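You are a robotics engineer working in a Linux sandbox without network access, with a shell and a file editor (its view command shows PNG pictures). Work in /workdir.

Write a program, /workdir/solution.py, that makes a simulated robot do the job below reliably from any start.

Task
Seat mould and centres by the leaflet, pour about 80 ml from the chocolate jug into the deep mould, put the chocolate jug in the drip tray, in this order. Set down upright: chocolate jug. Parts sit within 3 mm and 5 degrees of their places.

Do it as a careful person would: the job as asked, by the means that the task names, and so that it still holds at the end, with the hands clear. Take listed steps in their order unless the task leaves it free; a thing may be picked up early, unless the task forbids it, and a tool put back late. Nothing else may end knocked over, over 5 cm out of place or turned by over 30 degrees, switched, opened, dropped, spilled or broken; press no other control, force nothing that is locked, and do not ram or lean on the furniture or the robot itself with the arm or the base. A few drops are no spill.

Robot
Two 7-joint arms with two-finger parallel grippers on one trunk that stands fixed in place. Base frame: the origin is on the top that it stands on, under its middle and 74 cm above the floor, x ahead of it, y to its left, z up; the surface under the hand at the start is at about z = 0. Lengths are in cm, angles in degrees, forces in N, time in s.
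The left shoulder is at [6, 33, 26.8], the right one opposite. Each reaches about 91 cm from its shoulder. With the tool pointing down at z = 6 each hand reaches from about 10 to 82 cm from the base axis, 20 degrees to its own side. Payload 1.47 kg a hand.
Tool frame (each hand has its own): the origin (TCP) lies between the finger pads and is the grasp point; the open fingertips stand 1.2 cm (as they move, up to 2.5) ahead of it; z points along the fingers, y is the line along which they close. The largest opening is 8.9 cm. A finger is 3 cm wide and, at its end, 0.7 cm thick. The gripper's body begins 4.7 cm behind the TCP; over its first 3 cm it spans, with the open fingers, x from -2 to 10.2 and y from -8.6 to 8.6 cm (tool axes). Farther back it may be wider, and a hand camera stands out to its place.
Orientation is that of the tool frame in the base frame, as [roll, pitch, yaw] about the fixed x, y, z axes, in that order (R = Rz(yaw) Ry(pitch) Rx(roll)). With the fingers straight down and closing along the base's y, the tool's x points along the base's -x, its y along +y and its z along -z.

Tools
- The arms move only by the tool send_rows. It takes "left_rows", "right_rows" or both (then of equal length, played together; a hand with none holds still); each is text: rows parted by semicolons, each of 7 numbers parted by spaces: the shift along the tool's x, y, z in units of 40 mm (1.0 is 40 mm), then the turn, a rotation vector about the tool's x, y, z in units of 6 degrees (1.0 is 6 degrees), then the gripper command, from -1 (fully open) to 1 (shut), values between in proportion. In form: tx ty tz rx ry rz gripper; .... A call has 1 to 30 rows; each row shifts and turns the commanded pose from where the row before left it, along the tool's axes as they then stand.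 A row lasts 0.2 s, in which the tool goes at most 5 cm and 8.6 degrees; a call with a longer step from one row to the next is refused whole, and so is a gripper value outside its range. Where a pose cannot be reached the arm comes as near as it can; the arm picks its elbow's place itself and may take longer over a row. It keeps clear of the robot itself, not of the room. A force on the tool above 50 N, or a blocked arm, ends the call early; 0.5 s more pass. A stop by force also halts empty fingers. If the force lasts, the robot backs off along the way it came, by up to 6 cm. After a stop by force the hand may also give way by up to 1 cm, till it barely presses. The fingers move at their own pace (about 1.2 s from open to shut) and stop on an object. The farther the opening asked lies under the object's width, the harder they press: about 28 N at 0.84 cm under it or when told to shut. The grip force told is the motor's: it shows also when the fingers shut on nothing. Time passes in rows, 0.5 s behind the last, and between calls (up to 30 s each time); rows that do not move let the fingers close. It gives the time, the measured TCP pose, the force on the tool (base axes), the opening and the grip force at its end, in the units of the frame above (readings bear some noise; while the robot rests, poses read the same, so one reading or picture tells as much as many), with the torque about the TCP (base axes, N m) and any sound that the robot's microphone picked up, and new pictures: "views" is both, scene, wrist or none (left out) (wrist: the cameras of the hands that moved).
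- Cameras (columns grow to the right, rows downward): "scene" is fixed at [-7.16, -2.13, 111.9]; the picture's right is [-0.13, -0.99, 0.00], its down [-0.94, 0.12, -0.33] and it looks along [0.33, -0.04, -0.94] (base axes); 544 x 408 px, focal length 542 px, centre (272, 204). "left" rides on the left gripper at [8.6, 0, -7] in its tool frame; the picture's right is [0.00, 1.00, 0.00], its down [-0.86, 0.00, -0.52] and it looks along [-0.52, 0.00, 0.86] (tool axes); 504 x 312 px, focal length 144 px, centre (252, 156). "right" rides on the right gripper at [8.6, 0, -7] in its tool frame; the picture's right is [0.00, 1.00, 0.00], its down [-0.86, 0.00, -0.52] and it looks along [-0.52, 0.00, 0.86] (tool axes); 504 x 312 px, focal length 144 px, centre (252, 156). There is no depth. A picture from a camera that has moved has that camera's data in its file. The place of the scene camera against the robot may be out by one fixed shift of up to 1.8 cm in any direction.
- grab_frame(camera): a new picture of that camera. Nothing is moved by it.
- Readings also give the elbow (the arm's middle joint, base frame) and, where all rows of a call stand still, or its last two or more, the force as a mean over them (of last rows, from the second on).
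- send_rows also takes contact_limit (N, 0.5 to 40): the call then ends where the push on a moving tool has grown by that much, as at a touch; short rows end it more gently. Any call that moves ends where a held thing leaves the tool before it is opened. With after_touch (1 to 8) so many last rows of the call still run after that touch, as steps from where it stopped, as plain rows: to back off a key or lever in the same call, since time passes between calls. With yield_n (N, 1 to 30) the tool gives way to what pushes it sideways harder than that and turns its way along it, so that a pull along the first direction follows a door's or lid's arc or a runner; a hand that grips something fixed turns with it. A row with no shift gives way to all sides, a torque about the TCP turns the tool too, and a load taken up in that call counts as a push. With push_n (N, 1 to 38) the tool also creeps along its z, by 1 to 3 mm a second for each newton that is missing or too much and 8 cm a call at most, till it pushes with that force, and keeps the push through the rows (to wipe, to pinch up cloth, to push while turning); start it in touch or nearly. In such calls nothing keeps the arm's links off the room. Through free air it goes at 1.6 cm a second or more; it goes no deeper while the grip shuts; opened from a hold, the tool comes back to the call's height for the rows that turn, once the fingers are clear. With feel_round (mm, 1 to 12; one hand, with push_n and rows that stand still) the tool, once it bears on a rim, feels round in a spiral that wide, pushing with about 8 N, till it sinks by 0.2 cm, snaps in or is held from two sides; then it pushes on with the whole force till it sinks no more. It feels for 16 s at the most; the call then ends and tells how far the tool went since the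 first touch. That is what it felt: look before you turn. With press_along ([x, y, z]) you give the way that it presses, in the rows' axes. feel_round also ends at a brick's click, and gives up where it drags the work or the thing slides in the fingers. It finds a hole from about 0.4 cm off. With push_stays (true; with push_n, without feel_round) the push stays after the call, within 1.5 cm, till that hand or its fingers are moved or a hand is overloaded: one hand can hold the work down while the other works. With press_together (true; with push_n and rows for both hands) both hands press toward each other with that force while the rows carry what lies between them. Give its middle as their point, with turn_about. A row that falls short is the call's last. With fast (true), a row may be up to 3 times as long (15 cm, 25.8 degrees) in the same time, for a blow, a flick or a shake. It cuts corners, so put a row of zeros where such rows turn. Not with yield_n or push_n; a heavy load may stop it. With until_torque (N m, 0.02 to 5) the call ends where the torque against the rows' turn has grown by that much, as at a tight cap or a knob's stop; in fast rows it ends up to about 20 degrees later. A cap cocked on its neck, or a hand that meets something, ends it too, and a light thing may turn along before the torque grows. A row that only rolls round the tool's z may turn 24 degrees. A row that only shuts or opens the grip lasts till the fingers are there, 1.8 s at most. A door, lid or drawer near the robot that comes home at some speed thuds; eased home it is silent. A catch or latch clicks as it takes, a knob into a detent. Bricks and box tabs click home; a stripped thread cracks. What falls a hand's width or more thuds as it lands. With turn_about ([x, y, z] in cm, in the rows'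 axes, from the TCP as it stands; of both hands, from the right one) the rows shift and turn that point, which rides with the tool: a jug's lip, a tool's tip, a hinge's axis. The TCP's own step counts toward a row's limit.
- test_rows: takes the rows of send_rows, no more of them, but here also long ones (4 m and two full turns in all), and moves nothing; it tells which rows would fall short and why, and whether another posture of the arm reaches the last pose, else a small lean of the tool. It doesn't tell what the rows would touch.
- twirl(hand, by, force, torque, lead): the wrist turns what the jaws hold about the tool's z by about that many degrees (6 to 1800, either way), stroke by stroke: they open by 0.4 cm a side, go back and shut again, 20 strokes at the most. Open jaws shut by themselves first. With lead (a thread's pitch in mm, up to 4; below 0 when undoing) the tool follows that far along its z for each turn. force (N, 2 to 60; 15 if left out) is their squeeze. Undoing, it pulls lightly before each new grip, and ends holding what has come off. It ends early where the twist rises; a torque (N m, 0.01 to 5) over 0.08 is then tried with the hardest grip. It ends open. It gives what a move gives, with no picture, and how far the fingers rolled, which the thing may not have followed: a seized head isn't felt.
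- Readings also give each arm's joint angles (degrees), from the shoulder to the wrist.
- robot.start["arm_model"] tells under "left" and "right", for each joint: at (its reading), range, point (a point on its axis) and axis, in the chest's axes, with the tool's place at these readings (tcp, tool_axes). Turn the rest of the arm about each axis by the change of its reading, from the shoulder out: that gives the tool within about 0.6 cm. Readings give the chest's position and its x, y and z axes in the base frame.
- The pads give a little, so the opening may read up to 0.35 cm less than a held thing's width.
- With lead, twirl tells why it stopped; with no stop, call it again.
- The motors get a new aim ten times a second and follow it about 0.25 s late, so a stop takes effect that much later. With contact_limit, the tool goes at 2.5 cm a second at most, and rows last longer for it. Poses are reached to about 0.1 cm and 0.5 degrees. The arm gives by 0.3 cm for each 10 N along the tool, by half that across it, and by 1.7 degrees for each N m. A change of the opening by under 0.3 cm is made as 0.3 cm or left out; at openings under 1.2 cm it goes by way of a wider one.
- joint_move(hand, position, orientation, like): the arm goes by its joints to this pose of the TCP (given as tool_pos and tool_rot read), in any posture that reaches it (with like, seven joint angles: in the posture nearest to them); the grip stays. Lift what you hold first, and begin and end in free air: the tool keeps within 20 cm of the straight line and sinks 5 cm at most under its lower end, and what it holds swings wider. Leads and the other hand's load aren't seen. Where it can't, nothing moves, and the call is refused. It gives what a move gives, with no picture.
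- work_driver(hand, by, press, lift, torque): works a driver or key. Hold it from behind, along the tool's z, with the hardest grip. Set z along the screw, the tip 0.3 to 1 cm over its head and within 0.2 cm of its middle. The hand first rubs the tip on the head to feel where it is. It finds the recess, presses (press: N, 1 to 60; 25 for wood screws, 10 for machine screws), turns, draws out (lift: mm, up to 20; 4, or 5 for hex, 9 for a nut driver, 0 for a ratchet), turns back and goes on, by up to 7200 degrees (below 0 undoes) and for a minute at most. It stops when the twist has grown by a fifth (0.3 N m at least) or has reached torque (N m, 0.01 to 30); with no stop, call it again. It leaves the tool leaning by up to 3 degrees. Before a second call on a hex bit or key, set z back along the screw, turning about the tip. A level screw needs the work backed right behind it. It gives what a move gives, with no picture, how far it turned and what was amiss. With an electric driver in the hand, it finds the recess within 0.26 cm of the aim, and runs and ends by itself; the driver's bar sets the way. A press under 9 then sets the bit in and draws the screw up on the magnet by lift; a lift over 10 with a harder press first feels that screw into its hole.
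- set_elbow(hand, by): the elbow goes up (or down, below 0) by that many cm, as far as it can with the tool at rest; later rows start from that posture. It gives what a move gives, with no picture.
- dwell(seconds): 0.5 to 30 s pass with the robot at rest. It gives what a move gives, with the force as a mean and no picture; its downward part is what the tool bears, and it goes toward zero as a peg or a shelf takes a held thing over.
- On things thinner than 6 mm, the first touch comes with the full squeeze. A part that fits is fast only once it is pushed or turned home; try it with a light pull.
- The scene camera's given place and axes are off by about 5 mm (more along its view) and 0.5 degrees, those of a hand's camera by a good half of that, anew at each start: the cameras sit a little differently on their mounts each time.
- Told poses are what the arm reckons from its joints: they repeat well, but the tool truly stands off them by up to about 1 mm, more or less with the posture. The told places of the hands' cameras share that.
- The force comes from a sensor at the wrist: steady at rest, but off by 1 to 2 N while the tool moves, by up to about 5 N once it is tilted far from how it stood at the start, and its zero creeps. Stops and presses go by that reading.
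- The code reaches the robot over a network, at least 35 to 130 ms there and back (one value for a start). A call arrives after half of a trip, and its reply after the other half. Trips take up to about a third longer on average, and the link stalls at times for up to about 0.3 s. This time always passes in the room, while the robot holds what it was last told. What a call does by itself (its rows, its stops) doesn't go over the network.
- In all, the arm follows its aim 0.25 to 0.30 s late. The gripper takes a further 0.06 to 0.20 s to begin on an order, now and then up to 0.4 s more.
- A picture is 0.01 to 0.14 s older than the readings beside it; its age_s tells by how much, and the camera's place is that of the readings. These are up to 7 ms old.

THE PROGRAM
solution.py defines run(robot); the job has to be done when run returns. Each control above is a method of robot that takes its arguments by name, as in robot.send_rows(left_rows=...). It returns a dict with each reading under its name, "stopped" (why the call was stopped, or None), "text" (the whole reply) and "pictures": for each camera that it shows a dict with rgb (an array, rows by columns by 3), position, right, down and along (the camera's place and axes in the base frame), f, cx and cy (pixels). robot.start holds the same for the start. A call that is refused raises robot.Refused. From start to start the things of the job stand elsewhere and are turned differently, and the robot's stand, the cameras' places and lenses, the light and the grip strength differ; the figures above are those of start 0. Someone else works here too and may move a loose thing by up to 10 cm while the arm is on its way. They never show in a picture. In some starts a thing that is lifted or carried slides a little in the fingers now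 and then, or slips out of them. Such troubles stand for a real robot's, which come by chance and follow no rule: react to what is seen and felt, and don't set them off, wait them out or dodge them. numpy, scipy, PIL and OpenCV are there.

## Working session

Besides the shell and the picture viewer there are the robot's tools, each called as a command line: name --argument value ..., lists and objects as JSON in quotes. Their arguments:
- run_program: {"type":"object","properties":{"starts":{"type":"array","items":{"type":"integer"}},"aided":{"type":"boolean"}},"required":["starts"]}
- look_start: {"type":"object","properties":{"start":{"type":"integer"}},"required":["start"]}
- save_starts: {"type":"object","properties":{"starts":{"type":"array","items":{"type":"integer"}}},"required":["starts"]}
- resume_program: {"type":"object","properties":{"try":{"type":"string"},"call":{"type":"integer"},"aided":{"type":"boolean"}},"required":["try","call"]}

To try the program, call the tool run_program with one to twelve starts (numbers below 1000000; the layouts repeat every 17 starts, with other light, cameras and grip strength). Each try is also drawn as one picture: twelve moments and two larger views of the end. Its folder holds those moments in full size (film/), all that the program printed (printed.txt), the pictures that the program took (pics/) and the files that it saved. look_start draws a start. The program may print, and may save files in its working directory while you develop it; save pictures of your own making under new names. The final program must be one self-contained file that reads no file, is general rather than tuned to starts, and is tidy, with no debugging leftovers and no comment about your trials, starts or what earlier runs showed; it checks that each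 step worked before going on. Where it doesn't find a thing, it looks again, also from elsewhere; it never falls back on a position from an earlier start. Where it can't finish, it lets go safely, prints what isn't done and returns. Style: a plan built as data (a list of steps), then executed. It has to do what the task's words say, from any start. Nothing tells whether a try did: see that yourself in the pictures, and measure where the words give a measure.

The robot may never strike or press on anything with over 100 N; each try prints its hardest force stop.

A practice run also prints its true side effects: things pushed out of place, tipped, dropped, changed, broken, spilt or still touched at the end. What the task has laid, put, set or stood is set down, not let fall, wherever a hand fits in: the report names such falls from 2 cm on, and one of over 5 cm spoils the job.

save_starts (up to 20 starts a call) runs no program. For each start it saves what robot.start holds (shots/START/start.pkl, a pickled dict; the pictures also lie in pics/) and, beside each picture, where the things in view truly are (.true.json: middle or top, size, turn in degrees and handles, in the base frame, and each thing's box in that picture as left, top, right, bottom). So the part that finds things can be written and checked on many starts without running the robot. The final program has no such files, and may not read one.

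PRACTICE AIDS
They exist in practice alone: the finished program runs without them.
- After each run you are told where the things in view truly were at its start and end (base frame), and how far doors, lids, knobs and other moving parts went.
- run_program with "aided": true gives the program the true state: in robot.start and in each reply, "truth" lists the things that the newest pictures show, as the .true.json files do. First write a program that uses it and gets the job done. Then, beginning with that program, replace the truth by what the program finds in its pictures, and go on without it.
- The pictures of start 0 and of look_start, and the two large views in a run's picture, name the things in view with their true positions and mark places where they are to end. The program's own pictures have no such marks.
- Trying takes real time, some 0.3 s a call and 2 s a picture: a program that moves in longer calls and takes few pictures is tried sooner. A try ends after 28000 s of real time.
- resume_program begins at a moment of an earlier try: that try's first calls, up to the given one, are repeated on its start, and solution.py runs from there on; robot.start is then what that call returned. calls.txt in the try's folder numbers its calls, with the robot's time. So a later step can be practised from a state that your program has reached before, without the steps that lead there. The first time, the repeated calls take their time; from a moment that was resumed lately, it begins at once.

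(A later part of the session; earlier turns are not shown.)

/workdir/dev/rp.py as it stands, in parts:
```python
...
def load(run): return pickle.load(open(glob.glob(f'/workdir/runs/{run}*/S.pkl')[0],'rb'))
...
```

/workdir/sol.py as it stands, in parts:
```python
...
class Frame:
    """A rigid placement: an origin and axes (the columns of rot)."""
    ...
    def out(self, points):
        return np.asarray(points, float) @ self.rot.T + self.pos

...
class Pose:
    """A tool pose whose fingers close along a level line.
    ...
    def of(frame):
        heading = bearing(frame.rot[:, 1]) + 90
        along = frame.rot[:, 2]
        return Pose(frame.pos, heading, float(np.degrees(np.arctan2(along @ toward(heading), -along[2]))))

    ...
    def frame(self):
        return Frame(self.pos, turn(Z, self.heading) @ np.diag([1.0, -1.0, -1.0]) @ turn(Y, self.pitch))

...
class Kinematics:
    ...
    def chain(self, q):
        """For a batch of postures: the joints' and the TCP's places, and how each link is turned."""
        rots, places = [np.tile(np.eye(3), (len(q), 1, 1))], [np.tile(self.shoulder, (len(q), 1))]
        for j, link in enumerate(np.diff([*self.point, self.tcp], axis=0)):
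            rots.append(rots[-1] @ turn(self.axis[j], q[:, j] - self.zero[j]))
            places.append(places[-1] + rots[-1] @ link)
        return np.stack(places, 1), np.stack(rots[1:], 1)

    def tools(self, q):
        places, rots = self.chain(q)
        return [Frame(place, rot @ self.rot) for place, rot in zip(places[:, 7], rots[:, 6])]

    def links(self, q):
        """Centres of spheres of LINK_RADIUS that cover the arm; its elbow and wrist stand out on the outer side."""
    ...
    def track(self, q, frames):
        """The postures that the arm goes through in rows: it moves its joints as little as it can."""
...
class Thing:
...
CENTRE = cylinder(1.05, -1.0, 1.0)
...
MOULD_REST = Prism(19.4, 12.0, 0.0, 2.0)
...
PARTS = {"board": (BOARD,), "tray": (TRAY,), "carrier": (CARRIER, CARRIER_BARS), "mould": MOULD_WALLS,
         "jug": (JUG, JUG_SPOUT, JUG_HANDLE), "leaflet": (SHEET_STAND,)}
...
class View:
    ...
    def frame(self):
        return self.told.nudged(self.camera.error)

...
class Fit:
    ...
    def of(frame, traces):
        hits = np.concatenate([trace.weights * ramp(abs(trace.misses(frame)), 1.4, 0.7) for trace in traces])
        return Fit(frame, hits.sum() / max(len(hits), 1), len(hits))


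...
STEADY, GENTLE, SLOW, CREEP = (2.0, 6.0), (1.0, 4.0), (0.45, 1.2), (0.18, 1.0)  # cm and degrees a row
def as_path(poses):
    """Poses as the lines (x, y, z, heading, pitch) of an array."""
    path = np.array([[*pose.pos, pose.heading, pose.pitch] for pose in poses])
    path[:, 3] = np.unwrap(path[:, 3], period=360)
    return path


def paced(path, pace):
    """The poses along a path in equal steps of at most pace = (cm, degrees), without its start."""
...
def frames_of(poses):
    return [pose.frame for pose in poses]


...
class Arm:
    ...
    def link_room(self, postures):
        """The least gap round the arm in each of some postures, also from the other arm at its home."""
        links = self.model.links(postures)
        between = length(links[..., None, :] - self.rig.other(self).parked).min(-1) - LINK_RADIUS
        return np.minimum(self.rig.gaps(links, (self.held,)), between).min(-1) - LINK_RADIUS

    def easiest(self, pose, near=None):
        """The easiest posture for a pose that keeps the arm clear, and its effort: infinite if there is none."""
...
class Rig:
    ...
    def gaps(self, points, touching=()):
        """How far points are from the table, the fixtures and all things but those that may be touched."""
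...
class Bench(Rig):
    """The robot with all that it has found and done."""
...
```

```bash
cd /workdir && sed -n 164,352p runs/026_start204/log.txt | cut -c1-220
```

```text
 178.3 STEP seat a marshmallow centre in row 2, place 3 (call 117)
 180.5   #118 joint r [32.46 21.9   9.58] h64 p10 q[64, 29, 1, 104, -1, 38, 0] o2.68 g0.0 F[0.1, -0.1, 0.6]   
 180.5   #119 look 36 observe<study<_studyw
 180.5     fit standing centre [36] s0.59/24 [35.11 28.67  1.  ] y0.0 t0.0 moved[-0.01  0.05  0.  ] true [35.1 28.6  1. ] y-89.0 t90 d[0.01 0.07]
 183.2   #120 joint r [26.17 25.61  9.63] h19 p30 q[101, 32, -27, 107, -23, 31, 79] o2.68 g0.0 F[-0.7, -0.6, 1.2]   
 184.1   #121 joint r [26.21 25.63  5.72] h18 p30 q[100, 37, -27, 107, -23, 26, 82] o2.68 g0.1 F[-0.5, -0.6, 0.9]   
 184.1   #122 look 37 observe<study<_studyw
 185.6   #123 joint r [26.17 25.63 15.01] h19 p30 q[90, 25, -14, 104, -31, 40, 81] o2.68 g0.0 F[-0.7, -0.9, 1.0]   
 189.1   #124 joint r [34.95 19.2  14.98] h88 p30 q[40, 17, 21, 120, 27, 19, -54] o2.68 g0.1 F[0.7, -0.3, 0.7]   
 190.1   #125 joint r [34.93 19.2   5.69] h89 p30 q[29, 32, 31, 122, 12, 6, -48] o2.68 g0.0 F[0.3, -0.4, 0.7]   
 190.1   #126 look 38 observe<study<_studyw
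 190.1     studied marshmallow [35.09 28.7   1.  ] tilt 90 axis 0 true [35.1 28.6  1. ] y-89.0 t90 d[-0.01  0.1 ] 12
 192.5   #127 send_ r [34.92 19.19  5.69] h89 p30 q o3.41 g0.1 F[0.5, -0.3, 0.5]   grip<pick_centre<restage
 193.6   #128 joint r [34.95 19.17 10.07] h89 p30 q[34, 24, 27, 121, 23, 12, -54] o3.41 g0.0 F[0.5, -0.4, 0.9]   
 195.5   #129 joint r [34.5  28.71 10.02] h-179 p-0 q[61, 50, 7, 64, -6, 66, -113] o3.41 g0.1 F[0.0, 0.2, 0.4]   
 196.5   #130 joint r [34.46 28.73  7.02] h-179 p-0 q[61, 52, 7, 65, -6, 63, -112] o3.41 g0.1 F[-0.1, 0.6, 0.1]   
 196.5   #131 look 39 pick_centre<restage<seat_centre
 196.5     fit centre [39] s0.73/52 [35.23 28.6   1.  ] y0.4 t90.0 moved[ 0.15 -0.1   0.  ] true [35.1 28.6  1. ] y-89.0 t90 d[ 0.13 -0.  ]
 200.6   #132 send_ r [34.64 28.54  2.99] h-179 p-0 q o3.41 g0.1 F[0.0, 0.3, 0.2]   play<feel<pick_centre
 200.6   #133 look 40 see_centre_in_hand<pick_centre<restage
 200.6     fit centre [40] s0.66/52 [35.35 28.62  1.  ] y0.4 t90.0 moved[0.11 0.02 0.  ] true [35.1 28.6  1. ] y-89.0 t90 d[0.25 0.02]
 201.8   #134 send_ r [34.63 28.55  2.99] h-180 p-0 q o2.04 g0.1 F[0.0, 0.2, -0.2]   grip<pinch<g
 202.9   #135 dwell r [34.63 28.55  2.99] h-180 p-0 q o2.04 g0.7 F[-0.1, 0.3, -0.1]   
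 203.9   #136 dwell r [34.63 28.55  2.99] h-180 p-0 q o2.04 g0.5 F[-0.2, 0.1, 0.1]   
 203.9     pinch marshmallow 1.97 0.5
 205.7   #137 send_ r [34.69 28.53  7.22] h-180 p-0 q o2.04 g0.5 F[0.2, 0.5, 0.0]   play<follow<line
 206.7   #138 dwell r [34.69 28.52  7.21] h-180 p-0 q o2.04 g0.1 F[-0.3, 0.4, 0.0]   
 207.8   #139 dwell r [34.69 28.52  7.21] h-180 p-0 q o2.04 g0.1 F[0.2, 0.7, 0.0]   
 208.8   #140 dwell r [34.7  28.52  7.21] h-180 p-0 q o2.04 g0.6 F[0.1, 0.6, 0.2]   
 210.4   #141 send_ r [34.63 28.54 10.05] h-180 p-0 q o2.04 g0.1 F[-0.6, 0.6, -0.1]   play<follow<carry
 214.7   #142 send_ r [30.15 19.37  9.97] h96 p66 q o2.04 g0.6 F[0.8, -1.4, 0.5]   play<follow<carry
 215.9   #143 send_ r [30.15 19.5   6.82] h96 p66 q o2.04 g0.6 F[1.0, -1.8, 0.0]   play<follow<carry
 218.4   #144 joint r [30.21 19.46 37.05] h96 p66 q[64, -8, -6, 124, 84, 34, -101] o2.04 g0.5 F[0.8, -1.6, 0.8]   
 219.2   #145 joint r [30.21 19.48 37.02] h96 p66 q[64, -8, -6, 124, 84, 34, -101] o2.04 g0.7 F[0.8, -1.3, 0.5]   
 221.3   #146 joint r [50.38 16.   20.86] h68 p50 q[57, 21, -6, 122, 20, -15, -48] o2.04 g0.5 F[-0.6, -1.9, 0.9]   
 223.4   #147 joint r [30.15 19.46  6.9 ] h96 p66 q[52, 49, -8, 121, -54, -64, 13] o2.04 g0.9 F[0.7, -1.6, 0.4]   
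 227.6     TRUTH deep mould [20.6 -8.1  1.5] 0 -> [20.9 -8.   2.9] 9
 227.6     TRUTH marshmallow centre [ 14.5 -12.6   1.9] 0 -> [ 14.9 -12.6   4.3] 9
 227.6     TRUTH marshmallow centre [22.9 -7.7  1.9] 0 -> [23.2 -7.7  2.9] 9
 227.6   #148 send_ r [30.67 19.51  3.18] h96 p67 q o2.04 g0.5 F[0.7, -1.3, 0.4]   play<feel<lower
 228.8     TRUTH deep mould [20.9 -8.   2.9] 9 -> [21.3 -8.   4.1] 17
 228.8     TRUTH marshmallow centre [30.5 21.1  2. ] 23 -> [30.5 20.6  1. ] 0
 228.8     TRUTH marshmallow centre [ 14.9 -12.6   4.3] 9 -> [ 15.6 -12.5   6.3] 16
 228.8     TRUTH marshmallow centre [23.2 -7.7  2.9] 9 -> [23.6 -7.6  3.8] 16
 228.8   #149 send_ r [30.57 19.55  3.03] h96 p66 q o3.41 g0.1 F[0.7, -1.6, 0.6]   grip<let_go<set_down
 230.5     TRUTH deep mould [21.3 -8.   4.1] 17 -> [20.7 -8.1  1.5] 0
 230.5     TRUTH marshmallow centre [ 15.6 -12.5   6.3] 16 -> [ 14.7 -12.7   1.9] 0
 230.5     TRUTH marshmallow centre [23.6 -7.6  3.8] 16 -> [23.  -7.8  1.9] 0
 230.5   #150 send_ r [30.15 19.48  6.63] h96 p66 q o3.41 g0.2 F[1.0, -1.3, 0.4]   play<follow<line
 231.6   #151 joint r [30.11 19.53 10.47] h96 p66 q[40, 42, 3, 124, -59, -57, 12] o3.41 g0.1 F[0.7, -1.1, 0.3]   
 234.1   #152 joint r [27.54 14.49 10.48] h66 p10 q[63, 14, 3, 125, -1, 32, 1] o3.41 g0.1 F[-0.1, 0.3, 0.3]   
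 234.1   #153 look 41 observe<study<_studyw
 234.1     fit standing centre [41] s1.00/24 [30.51 20.67  1.  ] y0.0 t0.0 moved[-0.01  0.04  0.  ] true [30.5 20.6  1. ] y168.0 t0 d[0.01 0.07]
 234.1     studied marshmallow [30.51 20.67  1.  ] tilt 0 axis 0 true [30.5 20.6  1. ] y168.0 t0 d[0.01 0.07] 12
 234.1     seat_miss 31.50 [-16.51 -26.81  -0.9 ]
 236.7   #154 joint r [30.44 20.73  7.87] h99 p-0 q[62, 33, 4, 97, -3, 50, -31] o3.41 g0.2 F[-0.1, 0.7, 0.3]   
 236.7   #155 look 42 pick_centre<deliver<seat_centre
 236.7     fit standing centre [42] s0.85/49 [30.52 20.62  1.  ] y0.0 t0.0 moved[ 0.01 -0.04  0.  ] true [30.5 20.6  1. ] y168.0 t0 d[0.02 0.02]
 240.8   #156 send_ r [30.57 20.57  3.81] h99 p-0 q o3.41 g0.1 F[-0.4, 0.3, 0.4]   play<feel<pick_centre
 240.8   #157 look 43 see_centre_in_hand<pick_centre<deliver
 240.8     fit standing centre [43] s0.84/49 [30.47 20.63  1.  ] y0.0 t0.0 moved[-0.04  0.01  0.  ] true [30.5 20.6  1. ] y168.0 t0 d[-0.03  0.03]
 242.0   #158 send_ r [30.57 20.58  3.82] h99 p-0 q o2.04 g0.6 F[-0.3, 0.4, 0.3]   grip<pinch<g
 243.1   #159 dwell r [30.57 20.58  3.82] h99 p-0 q o2.04 g0.8 F[-0.4, 0.3, 0.3]   
 243.1     pinch marshmallow 1.97 0.8
 244.8   #160 send_ r [30.56 20.57  8.09] h99 p-0 q o2.04 g0.9 F[0.2, 0.4, -0.1]   play<follow<line
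 248.9   #161 send_ r [18.36 -8.37  7.99] h99 p0 q o2.04 g0.4 F[0.0, 0.6, 0.0]   play<follow<carry
 249.9   #162 dwell r [18.35 -8.37  7.98] h99 p0 q o2.04 g0.5 F[-0.1, 0.5, 0.1]   
 250.9   #163 dwell r [18.35 -8.38  7.98] h99 p0 q o2.04 g0.0 F[0.2, 0.4, -0.1]   
 252.0   #164 dwell r [18.35 -8.37  7.98] h99 p0 q o2.04 g0.6 F[0.0, 0.6, 0.0]   
 252.0   #165 look 44 see_centre_in_hand<deliver<seat_centre
 252.0     fit standing centre [44] s0.62/17 [18.38 -8.36  5.16] y-0.0 t0.4 moved[ 0.03 -0.06  0.  ] true [18.4 -8.3  5.2] y169.0 t1 d[-0.02 -0.06]
 252.0     fit mould [44] s0.93/171 [20.68 -8.12  0.55] y-170.6 t0.0 moved[ 0.08 -0.11  0.  ] true [20.7 -8.1  1.5] y10.0 t0 d[-0.02 -0.02]
 255.1   #166 send_ r [18.44 -8.63  5.09] h99 p-0 q o2.04 g0.4 F[-0.2, 0.6, 0.0]   play<feel<deliver
 256.0   #167 send_ r [18.44 -8.53  5.09] h99 p0 q o2.04 g0.9 F[-0.4, 0.7, 0.4]   play<follow<line
 257.6   #168 send_ r [18.37 -8.53  4.73] h99 p-0 q o2.04 g0.5 F[0.2, 0.7, 0.2]   play<feel<lower
 258.6   #169 send_ r [18.37 -8.53  4.73] h99 p-0 q o2.72 g0.1 F[0.1, 0.6, 0.0]   grip<let_go<deliver
 260.3   #170 send_ r [18.32 -8.57  8.7 ] h99 p-0 q o2.72 g0.0 F[-0.2, 0.2, -0.1]   play<follow<line
 260.3   #171 look 45 deliver<seat_centre<carry_out
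 260.3     fit mould [45] s0.93/183 [20.63 -8.11  0.55] y-170.6 t0.0 moved[-0.05  0.01  0.  ] true [20.7 -8.1  1.5] y10.0 t0 d[-0.07 -0.01]
 260.3     fit standing centre [45] s0.76/32 [18.27 -8.46  1.9 ] y0.0 t0.0 moved[-0.1   0.03  0.  ] true [18.4 -8.5  1.9] y169.0 t0 d[-0.13  0.04]
 260.3     seat_miss 0.09 [ 0.08 -0.03 -0.  ]
 260.3 STEP seat a marshmallow centre in row 3, place 1 (call 171)
 262.8   #172 joint r [23.12 27.56  9.61] h74 p10 q[72, 32, 2, 98, -1, 40, 1] o2.72 g0.1 F[0.0, 0.1, 0.4]   
 262.8   #173 look 46 observe<study<_studyw
 262.8     fit standing centre [46] s1.00/24 [24.64 34.88  1.  ] y0.0 t0.0 moved[0.01 0.04 0.  ] true [24.6 34.8  1. ] y-32.0 t0 d[0.04 0.08]
 262.8     studied marshmallow [24.64 34.88  1.  ] tilt 0 axis 0 true [24.6 34.8  1. ] y-32.0 t0 d[0.04 0.08] 12
 264.7   #174 send_ r [23.15 27.54  9.64] h74 p10 q o3.45 g0.0 F[0.0, -0.2, 0.7]   grip<pick_centre<deliver
 266.4   #175 joint r [24.7  34.85  7.87] h114 p-0 q[74, 60, 2, 50, -2, 70, -39] o3.45 g0.0 F[-0.2, 0.3, 0.0]   
 266.4   #176 look 47 pick_centre<deliver<seat_centre
 266.4     fit standing centre [47] s0.90/49 [24.58 34.83  1.  ] y0.0 t0.0 moved[-0.06 -0.04  0.  ] true [24.6 34.8  1. ] y-32.0 t0 d[-0.02  0.03]
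 270.5   #177 send_ r [24.53 34.89  3.85] h114 p-0 q o3.45 g0.1 F[-0.1, 0.3, 0.6]   play<feel<pick_centre
 270.5   #178 look 48 see_centre_in_hand<pick_centre<deliver
 270.5     fit standing centre [48] s0.80/49 [24.58 34.8   1.  ] y0.0 t0.0 moved[-0.   -0.03  0.  ] true [24.6 34.8  1. ] y-32.0 t0 d[-0.02  0.  ]
 271.7   #179 send_ r [24.53 34.89  3.87] h114 p-0 q o2.0 g0.7 F[0.0, 0.2, 0.6]   grip<pinch<g
 272.8   #180 dwell r [24.53 34.89  3.87] h114 p-0 q o2.0 g0.8 F[-0.3, 0.4, 0.8]   
 272.8     pinch marshmallow 1.97 0.8
 274.5   #181 send_ r [24.54 34.91  8.03] h114 p0 q o2.0 g0.8 F[-0.6, 0.3, -0.2]   play<follow<line
 279.3   #182 send_ r [26.98 -3.38  8.06] h100 p-0 q o2.0 g1.2 F[-0.2, 0.7, 0.0]   play<follow<carry
 279.3   #183 look 49 see_centre_in_hand<deliver<seat_centre
 279.3     fit standing centre [49] s0.54/17 [26.99 -3.5   5.19] y-14.6 t0.1 moved[-0.01 -0.05  0.  ] true [27.  -3.5  5.2] y-47.0 t0 d[-0.01 -0.  ]
 279.3     fit mould [49] s0.94/140 [20.59 -8.13  0.55] y-170.5 t0.0 moved[-0.04 -0.02  0.  ] true [20.7 -8.1  1.5] y10.0 t0 d[-0.11 -0.03]
 282.4   #184 send_ r [26.77 -3.41  5.21] h100 p0 q o2.0 g1.0 F[-0.3, 0.3, 0.1]   play<feel<deliver
 284.0   #185 send_ r [26.85 -3.3   4.74] h99 p-0 q o2.0 g1.1 F[0.0, 0.0, 0.1]   play<feel<lower
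 285.1   #186 send_ r [26.85 -3.3   4.74] h99 p-0 q o2.68 g0.1 F[0.0, 0.1, 0.1]   grip<let_go<deliver
 286.9   #187 send_ r [26.81 -3.34  8.77] h99 p0 q o2.68 g0.0 F[0.0, 0.7, -0.2]   play<follow<line
 286.9   #188 look 50 deliver<seat_centre<carry_out
 286.9     fit mould [50] s0.88/155 [20.59 -8.11  0.55] y-170.6 t0.0 moved[0.   0.02 0.  ] true [20.7 -8.1  1.5] y10.0 t0 d[-0.11 -0.01]
 286.9     fit standing centre [50] s0.80/32 [26.79 -3.38  1.9 ] y0.0 t0.0 moved[-0.08 -0.01  0.  ] true [26.8 -3.4  1.9] y-48.0 t0 d[-0.01  0.02]
 286.9     seat_miss 0.04 [ 0.01 -0.04 -0.  ]
 286.9 STEP seat a biscuit centre in row 1, place 1 (call 188)
 288.9   #189 joint r [ 48.02 -33.08  37.05] h0 p10 q[7, -19, -6, 116, -2, 73, 2] o2.68 g0.1 F[-0.8, 0.4, 0.4]   
 290.7   #190 joint l [44.   12.72  9.59] h-28 p10 q[27, 0, 1, 145, 0, 25, 0] o2.68 g0.0 F[0.5, 0.1, -0.7]   
 290.7   #191 look 51 observe<study<_studyw
 290.7     fit standing centre [51] s1.00/24 [50.27  9.44  1.  ] y0.0 t0.0 moved[-0.01  0.01  0.  ] true [50.2  9.4  1. ] y78.0 t0 d[0.07 0.04]
 290.7     studied biscuit [50.27  9.44  1.  ] tilt 0 axis 0 true [50.2  9.4  1. ] y78.0 t0 d[0.07 0.04] 12
 293.7   #192 send_ l [43.99 12.86  9.58] h-28 p10 q o3.41 g0.1 F[0.3, 0.5, -0.4]   grip<pick_centre<deliver
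 294.9   #193 joint l [50.26  9.44  7.84] h-51 p-0 q[25, 18, 3, 120, -1, 42, -22] o3.41 g0.0 F[0.2, 0.7, -0.1]   
 294.9   #194 look 52 pick_centre<deliver<seat_centre
 294.9     fit standing centre [52] s0.74/49 [50.23  9.52  1.  ] y0.0 t0.0 moved[-0.04  0.08  0.  ] true [50.2  9.4  1. ] y78.0 t0 d[0.03 0.12]
 299.0   #195 send_ l [50.23  9.57  3.91] h-51 p0 q o3.41 g0.0 F[0.1, 0.2, -0.1]   play<feel<pick_centre
 299.0   #196 look 53 see_centre_in_hand<pick_centre<deliver
 299.0     fit standing centre [53] s0.68/49 [50.23  9.56  1.  ] y0.0 t0.0 moved[0.   0.03 0.  ] true [50.2  9.4  1. ] y78.0 t0 d[0.03 0.16]
 300.2   #197 send_ l [50.23  9.56  3.93] h-51 p0 q o2.0 g2.9 F[0.1, 0.3, 0.4]   grip<pinch<g
 301.3   #198 dwell l [50.23  9.57  3.93] h-51 p0 q o2.0 g3.3 F[0.1, 0.4, 0.4]   
 301.3     pinch biscuit 1.92 3.3
 303.1     TRUTH biscuit centre [50.3  9.5  1. ] 1 -> [50.8  9.9  1. ] 0
 303.1   #199 send_ l [50.22  9.58  8.07] h-51 p0 q o1.89 g0.1 F[0.1, 0.6, -0.5] stopped in row 6 (left hand): the held thing left the tool  play<follow<line
 303.1 SETBACK the left arm did not get through: stopped in row 6 (left hand): the held thing left the tool; the commanded pose is now the measured one
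 304.2   #200 dwell l [50.22  9.58  8.05] h-51 p0 q o1.89 g0.1 F[0.2, 0.7, -0.5]   
 305.2   #201 dwell l [50.22  9.58  8.06] h-51 p0 q o1.89 g0.1 F[0.4, 0.6, -0.7]   
 306.3   #202 dwell l [50.22  9.58  8.06] h-51 p0 q o1.89 g0.2 F[0.2, 0.5, -0.7]   
 307.3   #203 dwell l [50.22  9.58  8.06] h-51 p0 q o1.89 g0.0 F[0.1, 0.9, -0.7]   
 308.4   #204 dwell l [50.22  9.58  8.06] h-51 p0 q o1.89 g0.1 F[0.2, 0.7, -0.7]   
 309.4   #205 dwell l [50.22  9.58  8.06] h-51 p0 q o1.89 g0.0 F[0.2, 0.5, -0.7]   
 310.6   #206 send_ l [50.22  9.58  8.06] h-51 p0 q o3.41 g0.1 F[0.1, 0.5, -0.7]   grip<let_go<recover
 311.9   #207 joint l [43.8  13.02  9.58] h-28 p10 q[27, -1, 1, 146, 0, 25, 0] o3.41 g0.1 F[0.3, 0.2, -0.2]   
 311.9   #208 look 54 observe<study<_studyw
 311.9     fit standing centre [54] s1.00/24 [50.82  9.87  1.  ] y0.0 t0.0 moved[-0.03  0.    0.  ] true [50.8  9.9  1. ] y78.0 t0 d[ 0.02 -0.03]
 311.9     studied biscuit [50.82  9.87  1.  ] tilt 0 axis 0 true [50.8  9.9  1. ] y78.0 t0 d[ 0.02 -0.03] 12
 314.4   #209 joint l [50.8   9.86  7.85] h-35 p-0 q[26, 19, 2, 120, -1, 42, -8] o3.41 g0.0 F[-0.1, 0.7, -0.4]   
 314.4   #210 look 55 pick_centre<deliver<seat_centre
 314.4     fit standing centre [55] s0.77/49 [50.82  9.93  1.  ] y0.0 t0.0 moved[-0.    0.06  0.  ] true [50.8  9.9  1. ] y78.0 t0 d[0.02 0.03]
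 318.4   #211 send_ l [50.86  9.91  3.88] h-36 p0 q o3.41 g0.1 F[0.0, 0.4, 0.2]   play<feel<pick_centre
 318.4   #212 look 56 see_centre_in_hand<pick_centre<deliver
 318.4     fit standing centre [56] s0.71/49 [50.78  9.95  1.  ] y0.0 t0.0 moved[-0.04  0.01  0.  ] true [50.8  9.9  1. ] y78.0 t0 d[-0.02  0.05]
 319.7   #213 send_ l [50.87  9.91  3.9 ] h-36 p0 q o2.08 g4.1 F[-0.2, 0.4, 0.4]   grip<pinch<g
 320.8   #214 dwell l [50.87  9.91  3.9 ] h-36 p0 q o2.08 g3.8 F[-0.1, 0.4, 0.6]   
 320.8     pinch biscuit 1.92 3.8
 322.5   #215 send_ l [50.85  9.95  8.11] h-36 p0 q o2.08 g4.3 F[0.0, 0.6, -0.5]   play<follow<line
 323.7     TRUTH biscuit centre [50.9 10.   5.2] 1 -> [49.4  8.4  1. ] 0
 323.7   #216 send_ l [45.87  5.41  8.08] h-45 p0 q o1.89 g0.1 F[0.3, 0.4, -0.3] stopped in row 4 (left hand): the held thing left the tool  play<follow<carry
 323.7 SETBACK the left arm did not get through: stopped in row 4 (left hand): the held thing left the tool; the commanded pose is now the measured one
 324.7   #217 dwell l [45.89  5.38  8.07] h-45 p0 q o1.89 g0.0 F[0.5, 0.5, -0.4]   
 325.7   #218 dwell l [45.89  5.39  8.07] h-45 p0 q o1.89 g0.0 F[0.3, 0.7, -0.5]   
 326.8   #219 dwell l [45.89  5.39  8.07] h-45 p0 q o1.89 g0.1 F[0.4, 0.6, -0.5]   
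 327.8   #220 dwell l [45.89  5.39  8.07] h-45 p0 q o1.89 g0.0 F[0.6, 0.7, -0.5]   
 328.9   #221 dwell l [45.89  5.39  8.07] h-45 p0 q o1.89 g0.1 F[0.3, 0.4, -0.5]   
 329.9   #222 dwell l [45.89  5.39  8.07] h-45 p0 q o1.89 g0.0 F[0.2, 0.6, -0.3]   
 331.1   #223 send_ l [45.89  5.39  8.07] h-45 p0 q o3.41 g0.1 F[0.6, 0.7, -0.4]   grip<let_go<recover
 332.5   #224 joint l [39.92  9.57  9.61] h-35 p10 q[29, -3, 6, 149, 0, 25, 0] o3.41 g0.1 F[0.0, 0.8, -0.4]   
 332.5   #225 look 57 observe<study<_studyw
 332.5 SETBACK the biscuit centre is no longer where it was
 333.6   #226 joint l [43.05 11.94  9.62] h-30 p10 q[26, -1, 3, 146, 0, 25, 0] o3.41 g0.0 F[0.0, 0.9, -0.2]   
 333.6   #227 look 58 observe<study<_studyw
 333.6     fit standing centre [58] s1.00/24 [49.36  8.39  1.  ] y0.0 t0.0 moved[-0.01 -0.    0.  ] true [49.4  8.4  1. ] y58.0 t0 d[-0.04 -0.01]
 333.6     studied biscuit [49.36  8.39  1.  ] tilt 0 axis 0 true [49.4  8.4  1. ] y58.0 t0 d[-0.04 -0.01] 12
 335.8   #228 joint l [49.4   8.37  7.81] h-51 p-0 q[30, 18, 0, 121, 0, 41, -21] o3.41 g0.1 F[0.1, 0.9, -0.6]   
 335.8   #229 look 59 pick_centre<deliver<seat_centre
 335.8     fit standing centre [59] s0.65/49 [49.34  8.43  1.  ] y0.0 t0.0 moved[-0.02  0.04  0.  ] true [49.4  8.4  1. ] y58.0 t0 d[-0.06  0.03]
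 339.9   #230 send_ l [49.31  8.5   3.98] h-51 p0 q o3.41 g0.1 F[0.3, 0.8, -0.2]   play<feel<pick_centre
 339.9   #231 look 60 see_centre_in_hand<pick_centre<deliver
 339.9     fit standing centre [60] s0.71/49 [49.35  8.46  1.  ] y0.0 t0.0 moved[0.   0.03 0.  ] true [49.4  8.4  1. ] y58.0 t0 d[-0.05  0.06]
 341.1   #232 send_ l [49.32  8.49  4.  ] h-51 p-0 q o2.04 g3.3 F[0.0, 1.1, 0.5]   grip<pinch<g
 342.1   #233 dwell l [49.32  8.49  4.  ] h-51 p-0 q o2.04 g3.3 F[0.1, 1.1, 0.5]   
 342.1     pinch biscuit 1.92 3.3
 343.9   #234 send_ l [49.34  8.5   8.13] h-51 p0 q o2.04 g2.9 F[0.4, 0.8, -0.2]   play<follow<line
 347.7   #235 send_ l [ 27.98 -10.57   8.07] h-80 p-0 q o2.04 g3.1 F[0.2, 0.7, -0.3]   play<follow<carry
 347.7   #236 look 61 see_centre_in_hand<deliver<seat_centre
 347.7     fit standing centre [61] s0.47/17 [ 28.06 -10.71   5.07] y-29.8 t0.2 moved[ 0.07 -0.08  0.  ] true [ 28.  -10.7   5.1] y28.0 t1 d[ 0.06 -0.01]
 347.7     fit mould [61] s0.87/136 [20.6  -8.07  0.55] y-170.5 t0.0 moved[0.01 0.04 0.  ] true [20.7 -8.1  1.5] y10.0 t0 d[-0.1   0.03]
 350.8   #237 send_ l [ 28.03 -10.39   5.26] h-80 p0 q o2.04 g3.5 F[0.4, 1.1, -0.2]   play<feel<deliver
 351.8   #238 send_ l [ 27.96 -10.39   5.26] h-80 p0 q o2.04 g3.5 F[0.5, 0.6, -0.3]   play<follow<line
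 353.3   #239 send_ l [ 28.03 -10.41   4.87] h-81 p-0 q o2.04 g3.2 F[0.7, 0.5, 0.7]   play<feel<lower
 354.3   #240 send_ l [ 28.01 -10.4    4.85] h-81 p-0 q o2.72 g0.1 F[0.4, 0.7, 0.1]   grip<let_go<deliver
 356.1   #241 send_ l [ 27.96 -10.49   8.84] h-81 p-0 q o2.72 g0.0 F[0.4, 0.7, 0.1]   play<follow<line
 356.1   #242 look 62 deliver<seat_centre<carry_out
 356.1     fit mould [62] s0.89/152 [20.6  -8.09  0.55] y-170.7 t0.0 moved[ 0.01 -0.02  0.  ] true [20.7 -8.1  1.5] y10.0 t0 d[-0.1   0.01]
 356.1     fit standing centre [62] s0.95/32 [ 28.07 -10.48   1.9 ] y0.0 t0.0 moved[ 0.03 -0.01  0.  ] true [ 28.  -10.5   1.9] y27.0 t0 d[0.07 0.02]
 356.1     seat_miss 0.09 [-0.08 -0.04 -0.  ]
```

```bash
cd /workdir && ./py - <<'E'
from rp import *
import pickle
S=load('026_start204')
class F2(Fake):
    def __init__(s): s.start=pickle.load(open('/workdir/runs/026_start204/start.pkl','rb'))
b=Bench(F2())
for name,pos,rot in S[40]['things']: b.things.append(Thing(name,Frame(pos,rot),PARTS.get(name,(MOULD_REST,) if name=='rest' else (CENTRE,))))
a=b.arms[1]
m=a.model
print(m.point,m.axis,m.zero,m.low,m.high,m.tcp)
q=np.array([52,49,-8,121,-54,-64,13.])
print(m.chain(q[None])[0][0]); print(m.links(q[None])[0]); print(a.link_room(q[None]))
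p=Pose(np.array([30.67,19.51,3.18]),96,66.5)
q2=m.track(q,frames_of(paced(as_path([Pose.of(m.tools(q[None])[0]),p]),SLOW)))[-1]
print(q2); print(m.chain(q2[None])[0][0]); L=m.links(q2[None])[0]; print(L); print(b.gaps(L)-5)
print(b['mould'].frame.pos,b['mould'].frame.yaw, b['mould'].frame.out([[11.9,0,1.9],[-11.9,0,1.9]]))
print(a.easiest(p))
E
```

```text
[[  5.98 -33.    26.81]
 [  5.98 -33.    26.81]
 [  0.15 -45.72  52.56]
 [  3.93 -42.87  54.82]
 [ 30.11 -21.13  63.5 ]
 [ 30.11 -21.13  63.5 ]
 [ 35.72 -16.    53.8 ]] [[ 0.    0.    1.  ]
 [-0.91  0.42  0.  ]
 [-0.2  -0.43  0.88]
 [-0.66  0.72  0.2 ]
 [ 0.74  0.67  0.03]
 [-0.67  0.74  0.  ]
 [-0.    0.   -1.  ]] [  65.37  -28.53  -25.36  114.29  -11.77   91.82 -137.64] [-175. -116. -175.   -3. -175.  -95. -175.] [175. 118. 175. 181. 175. 178. 175.] [ 35.71 -15.99  38.82]
[[  5.98 -33.    26.81]
 [  5.98 -33.    26.81]
 [ 19.6  -15.57  46.03]
 [ 22.27 -13.34  42.11]
 [ 34.16  -5.66   9.97]
 [ 34.16  -5.66   9.97]
 [ 31.27   6.    12.72]
 [ 29.91  19.59   6.56]]
[[ 19.6  -15.57  46.03]
 [ 22.27 -13.34  42.11]
 [ 28.07 -18.79  42.95]
 [ 34.1  -11.97  36.14]
 [ 30.61  -6.72  27.58]
 [ 36.71  -5.34  19.7 ]
 [ 39.44  -4.62  11.1 ]
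 [ 34.16  -5.66   9.97]]
[2.75]
[ 50.78  56.04  -7.46 116.35 -53.33 -66.43  10.87]
[[  5.98 -33.    26.81]
 [  5.98 -33.    26.81]
 [ 21.36 -14.17  43.18]
 [ 23.72 -12.35  38.86]
 [ 34.77  -5.81   6.17]
 [ 34.77  -5.81   6.17]
 [ 32.11   5.85   9.15]
 [ 30.67  19.51   3.18]]
[[ 21.36 -14.17  43.18]
 [ 23.72 -12.35  38.86]
 [ 29.5  -17.82  39.72]
 [ 35.38 -11.26  32.53]
 [ 31.7   -6.27  23.9 ]
 [ 37.59  -5.25  15.82]
 [ 40.1   -4.84   7.12]
 [ 34.77  -5.81   6.17]]
[17.14 18.06 19.06 22.7  16.45  9.38  2.12 -0.55]
[20.6  -8.01  0.55] -171.12569502036007 [[ 8.84 -9.85  2.45]
 [32.36 -6.18  2.45]]
(array([ -13.54,   90.05,   71.3 ,  131.91,   14.  ,  -24.63, -109.  ]), np.float64(1.540645000567638))
```

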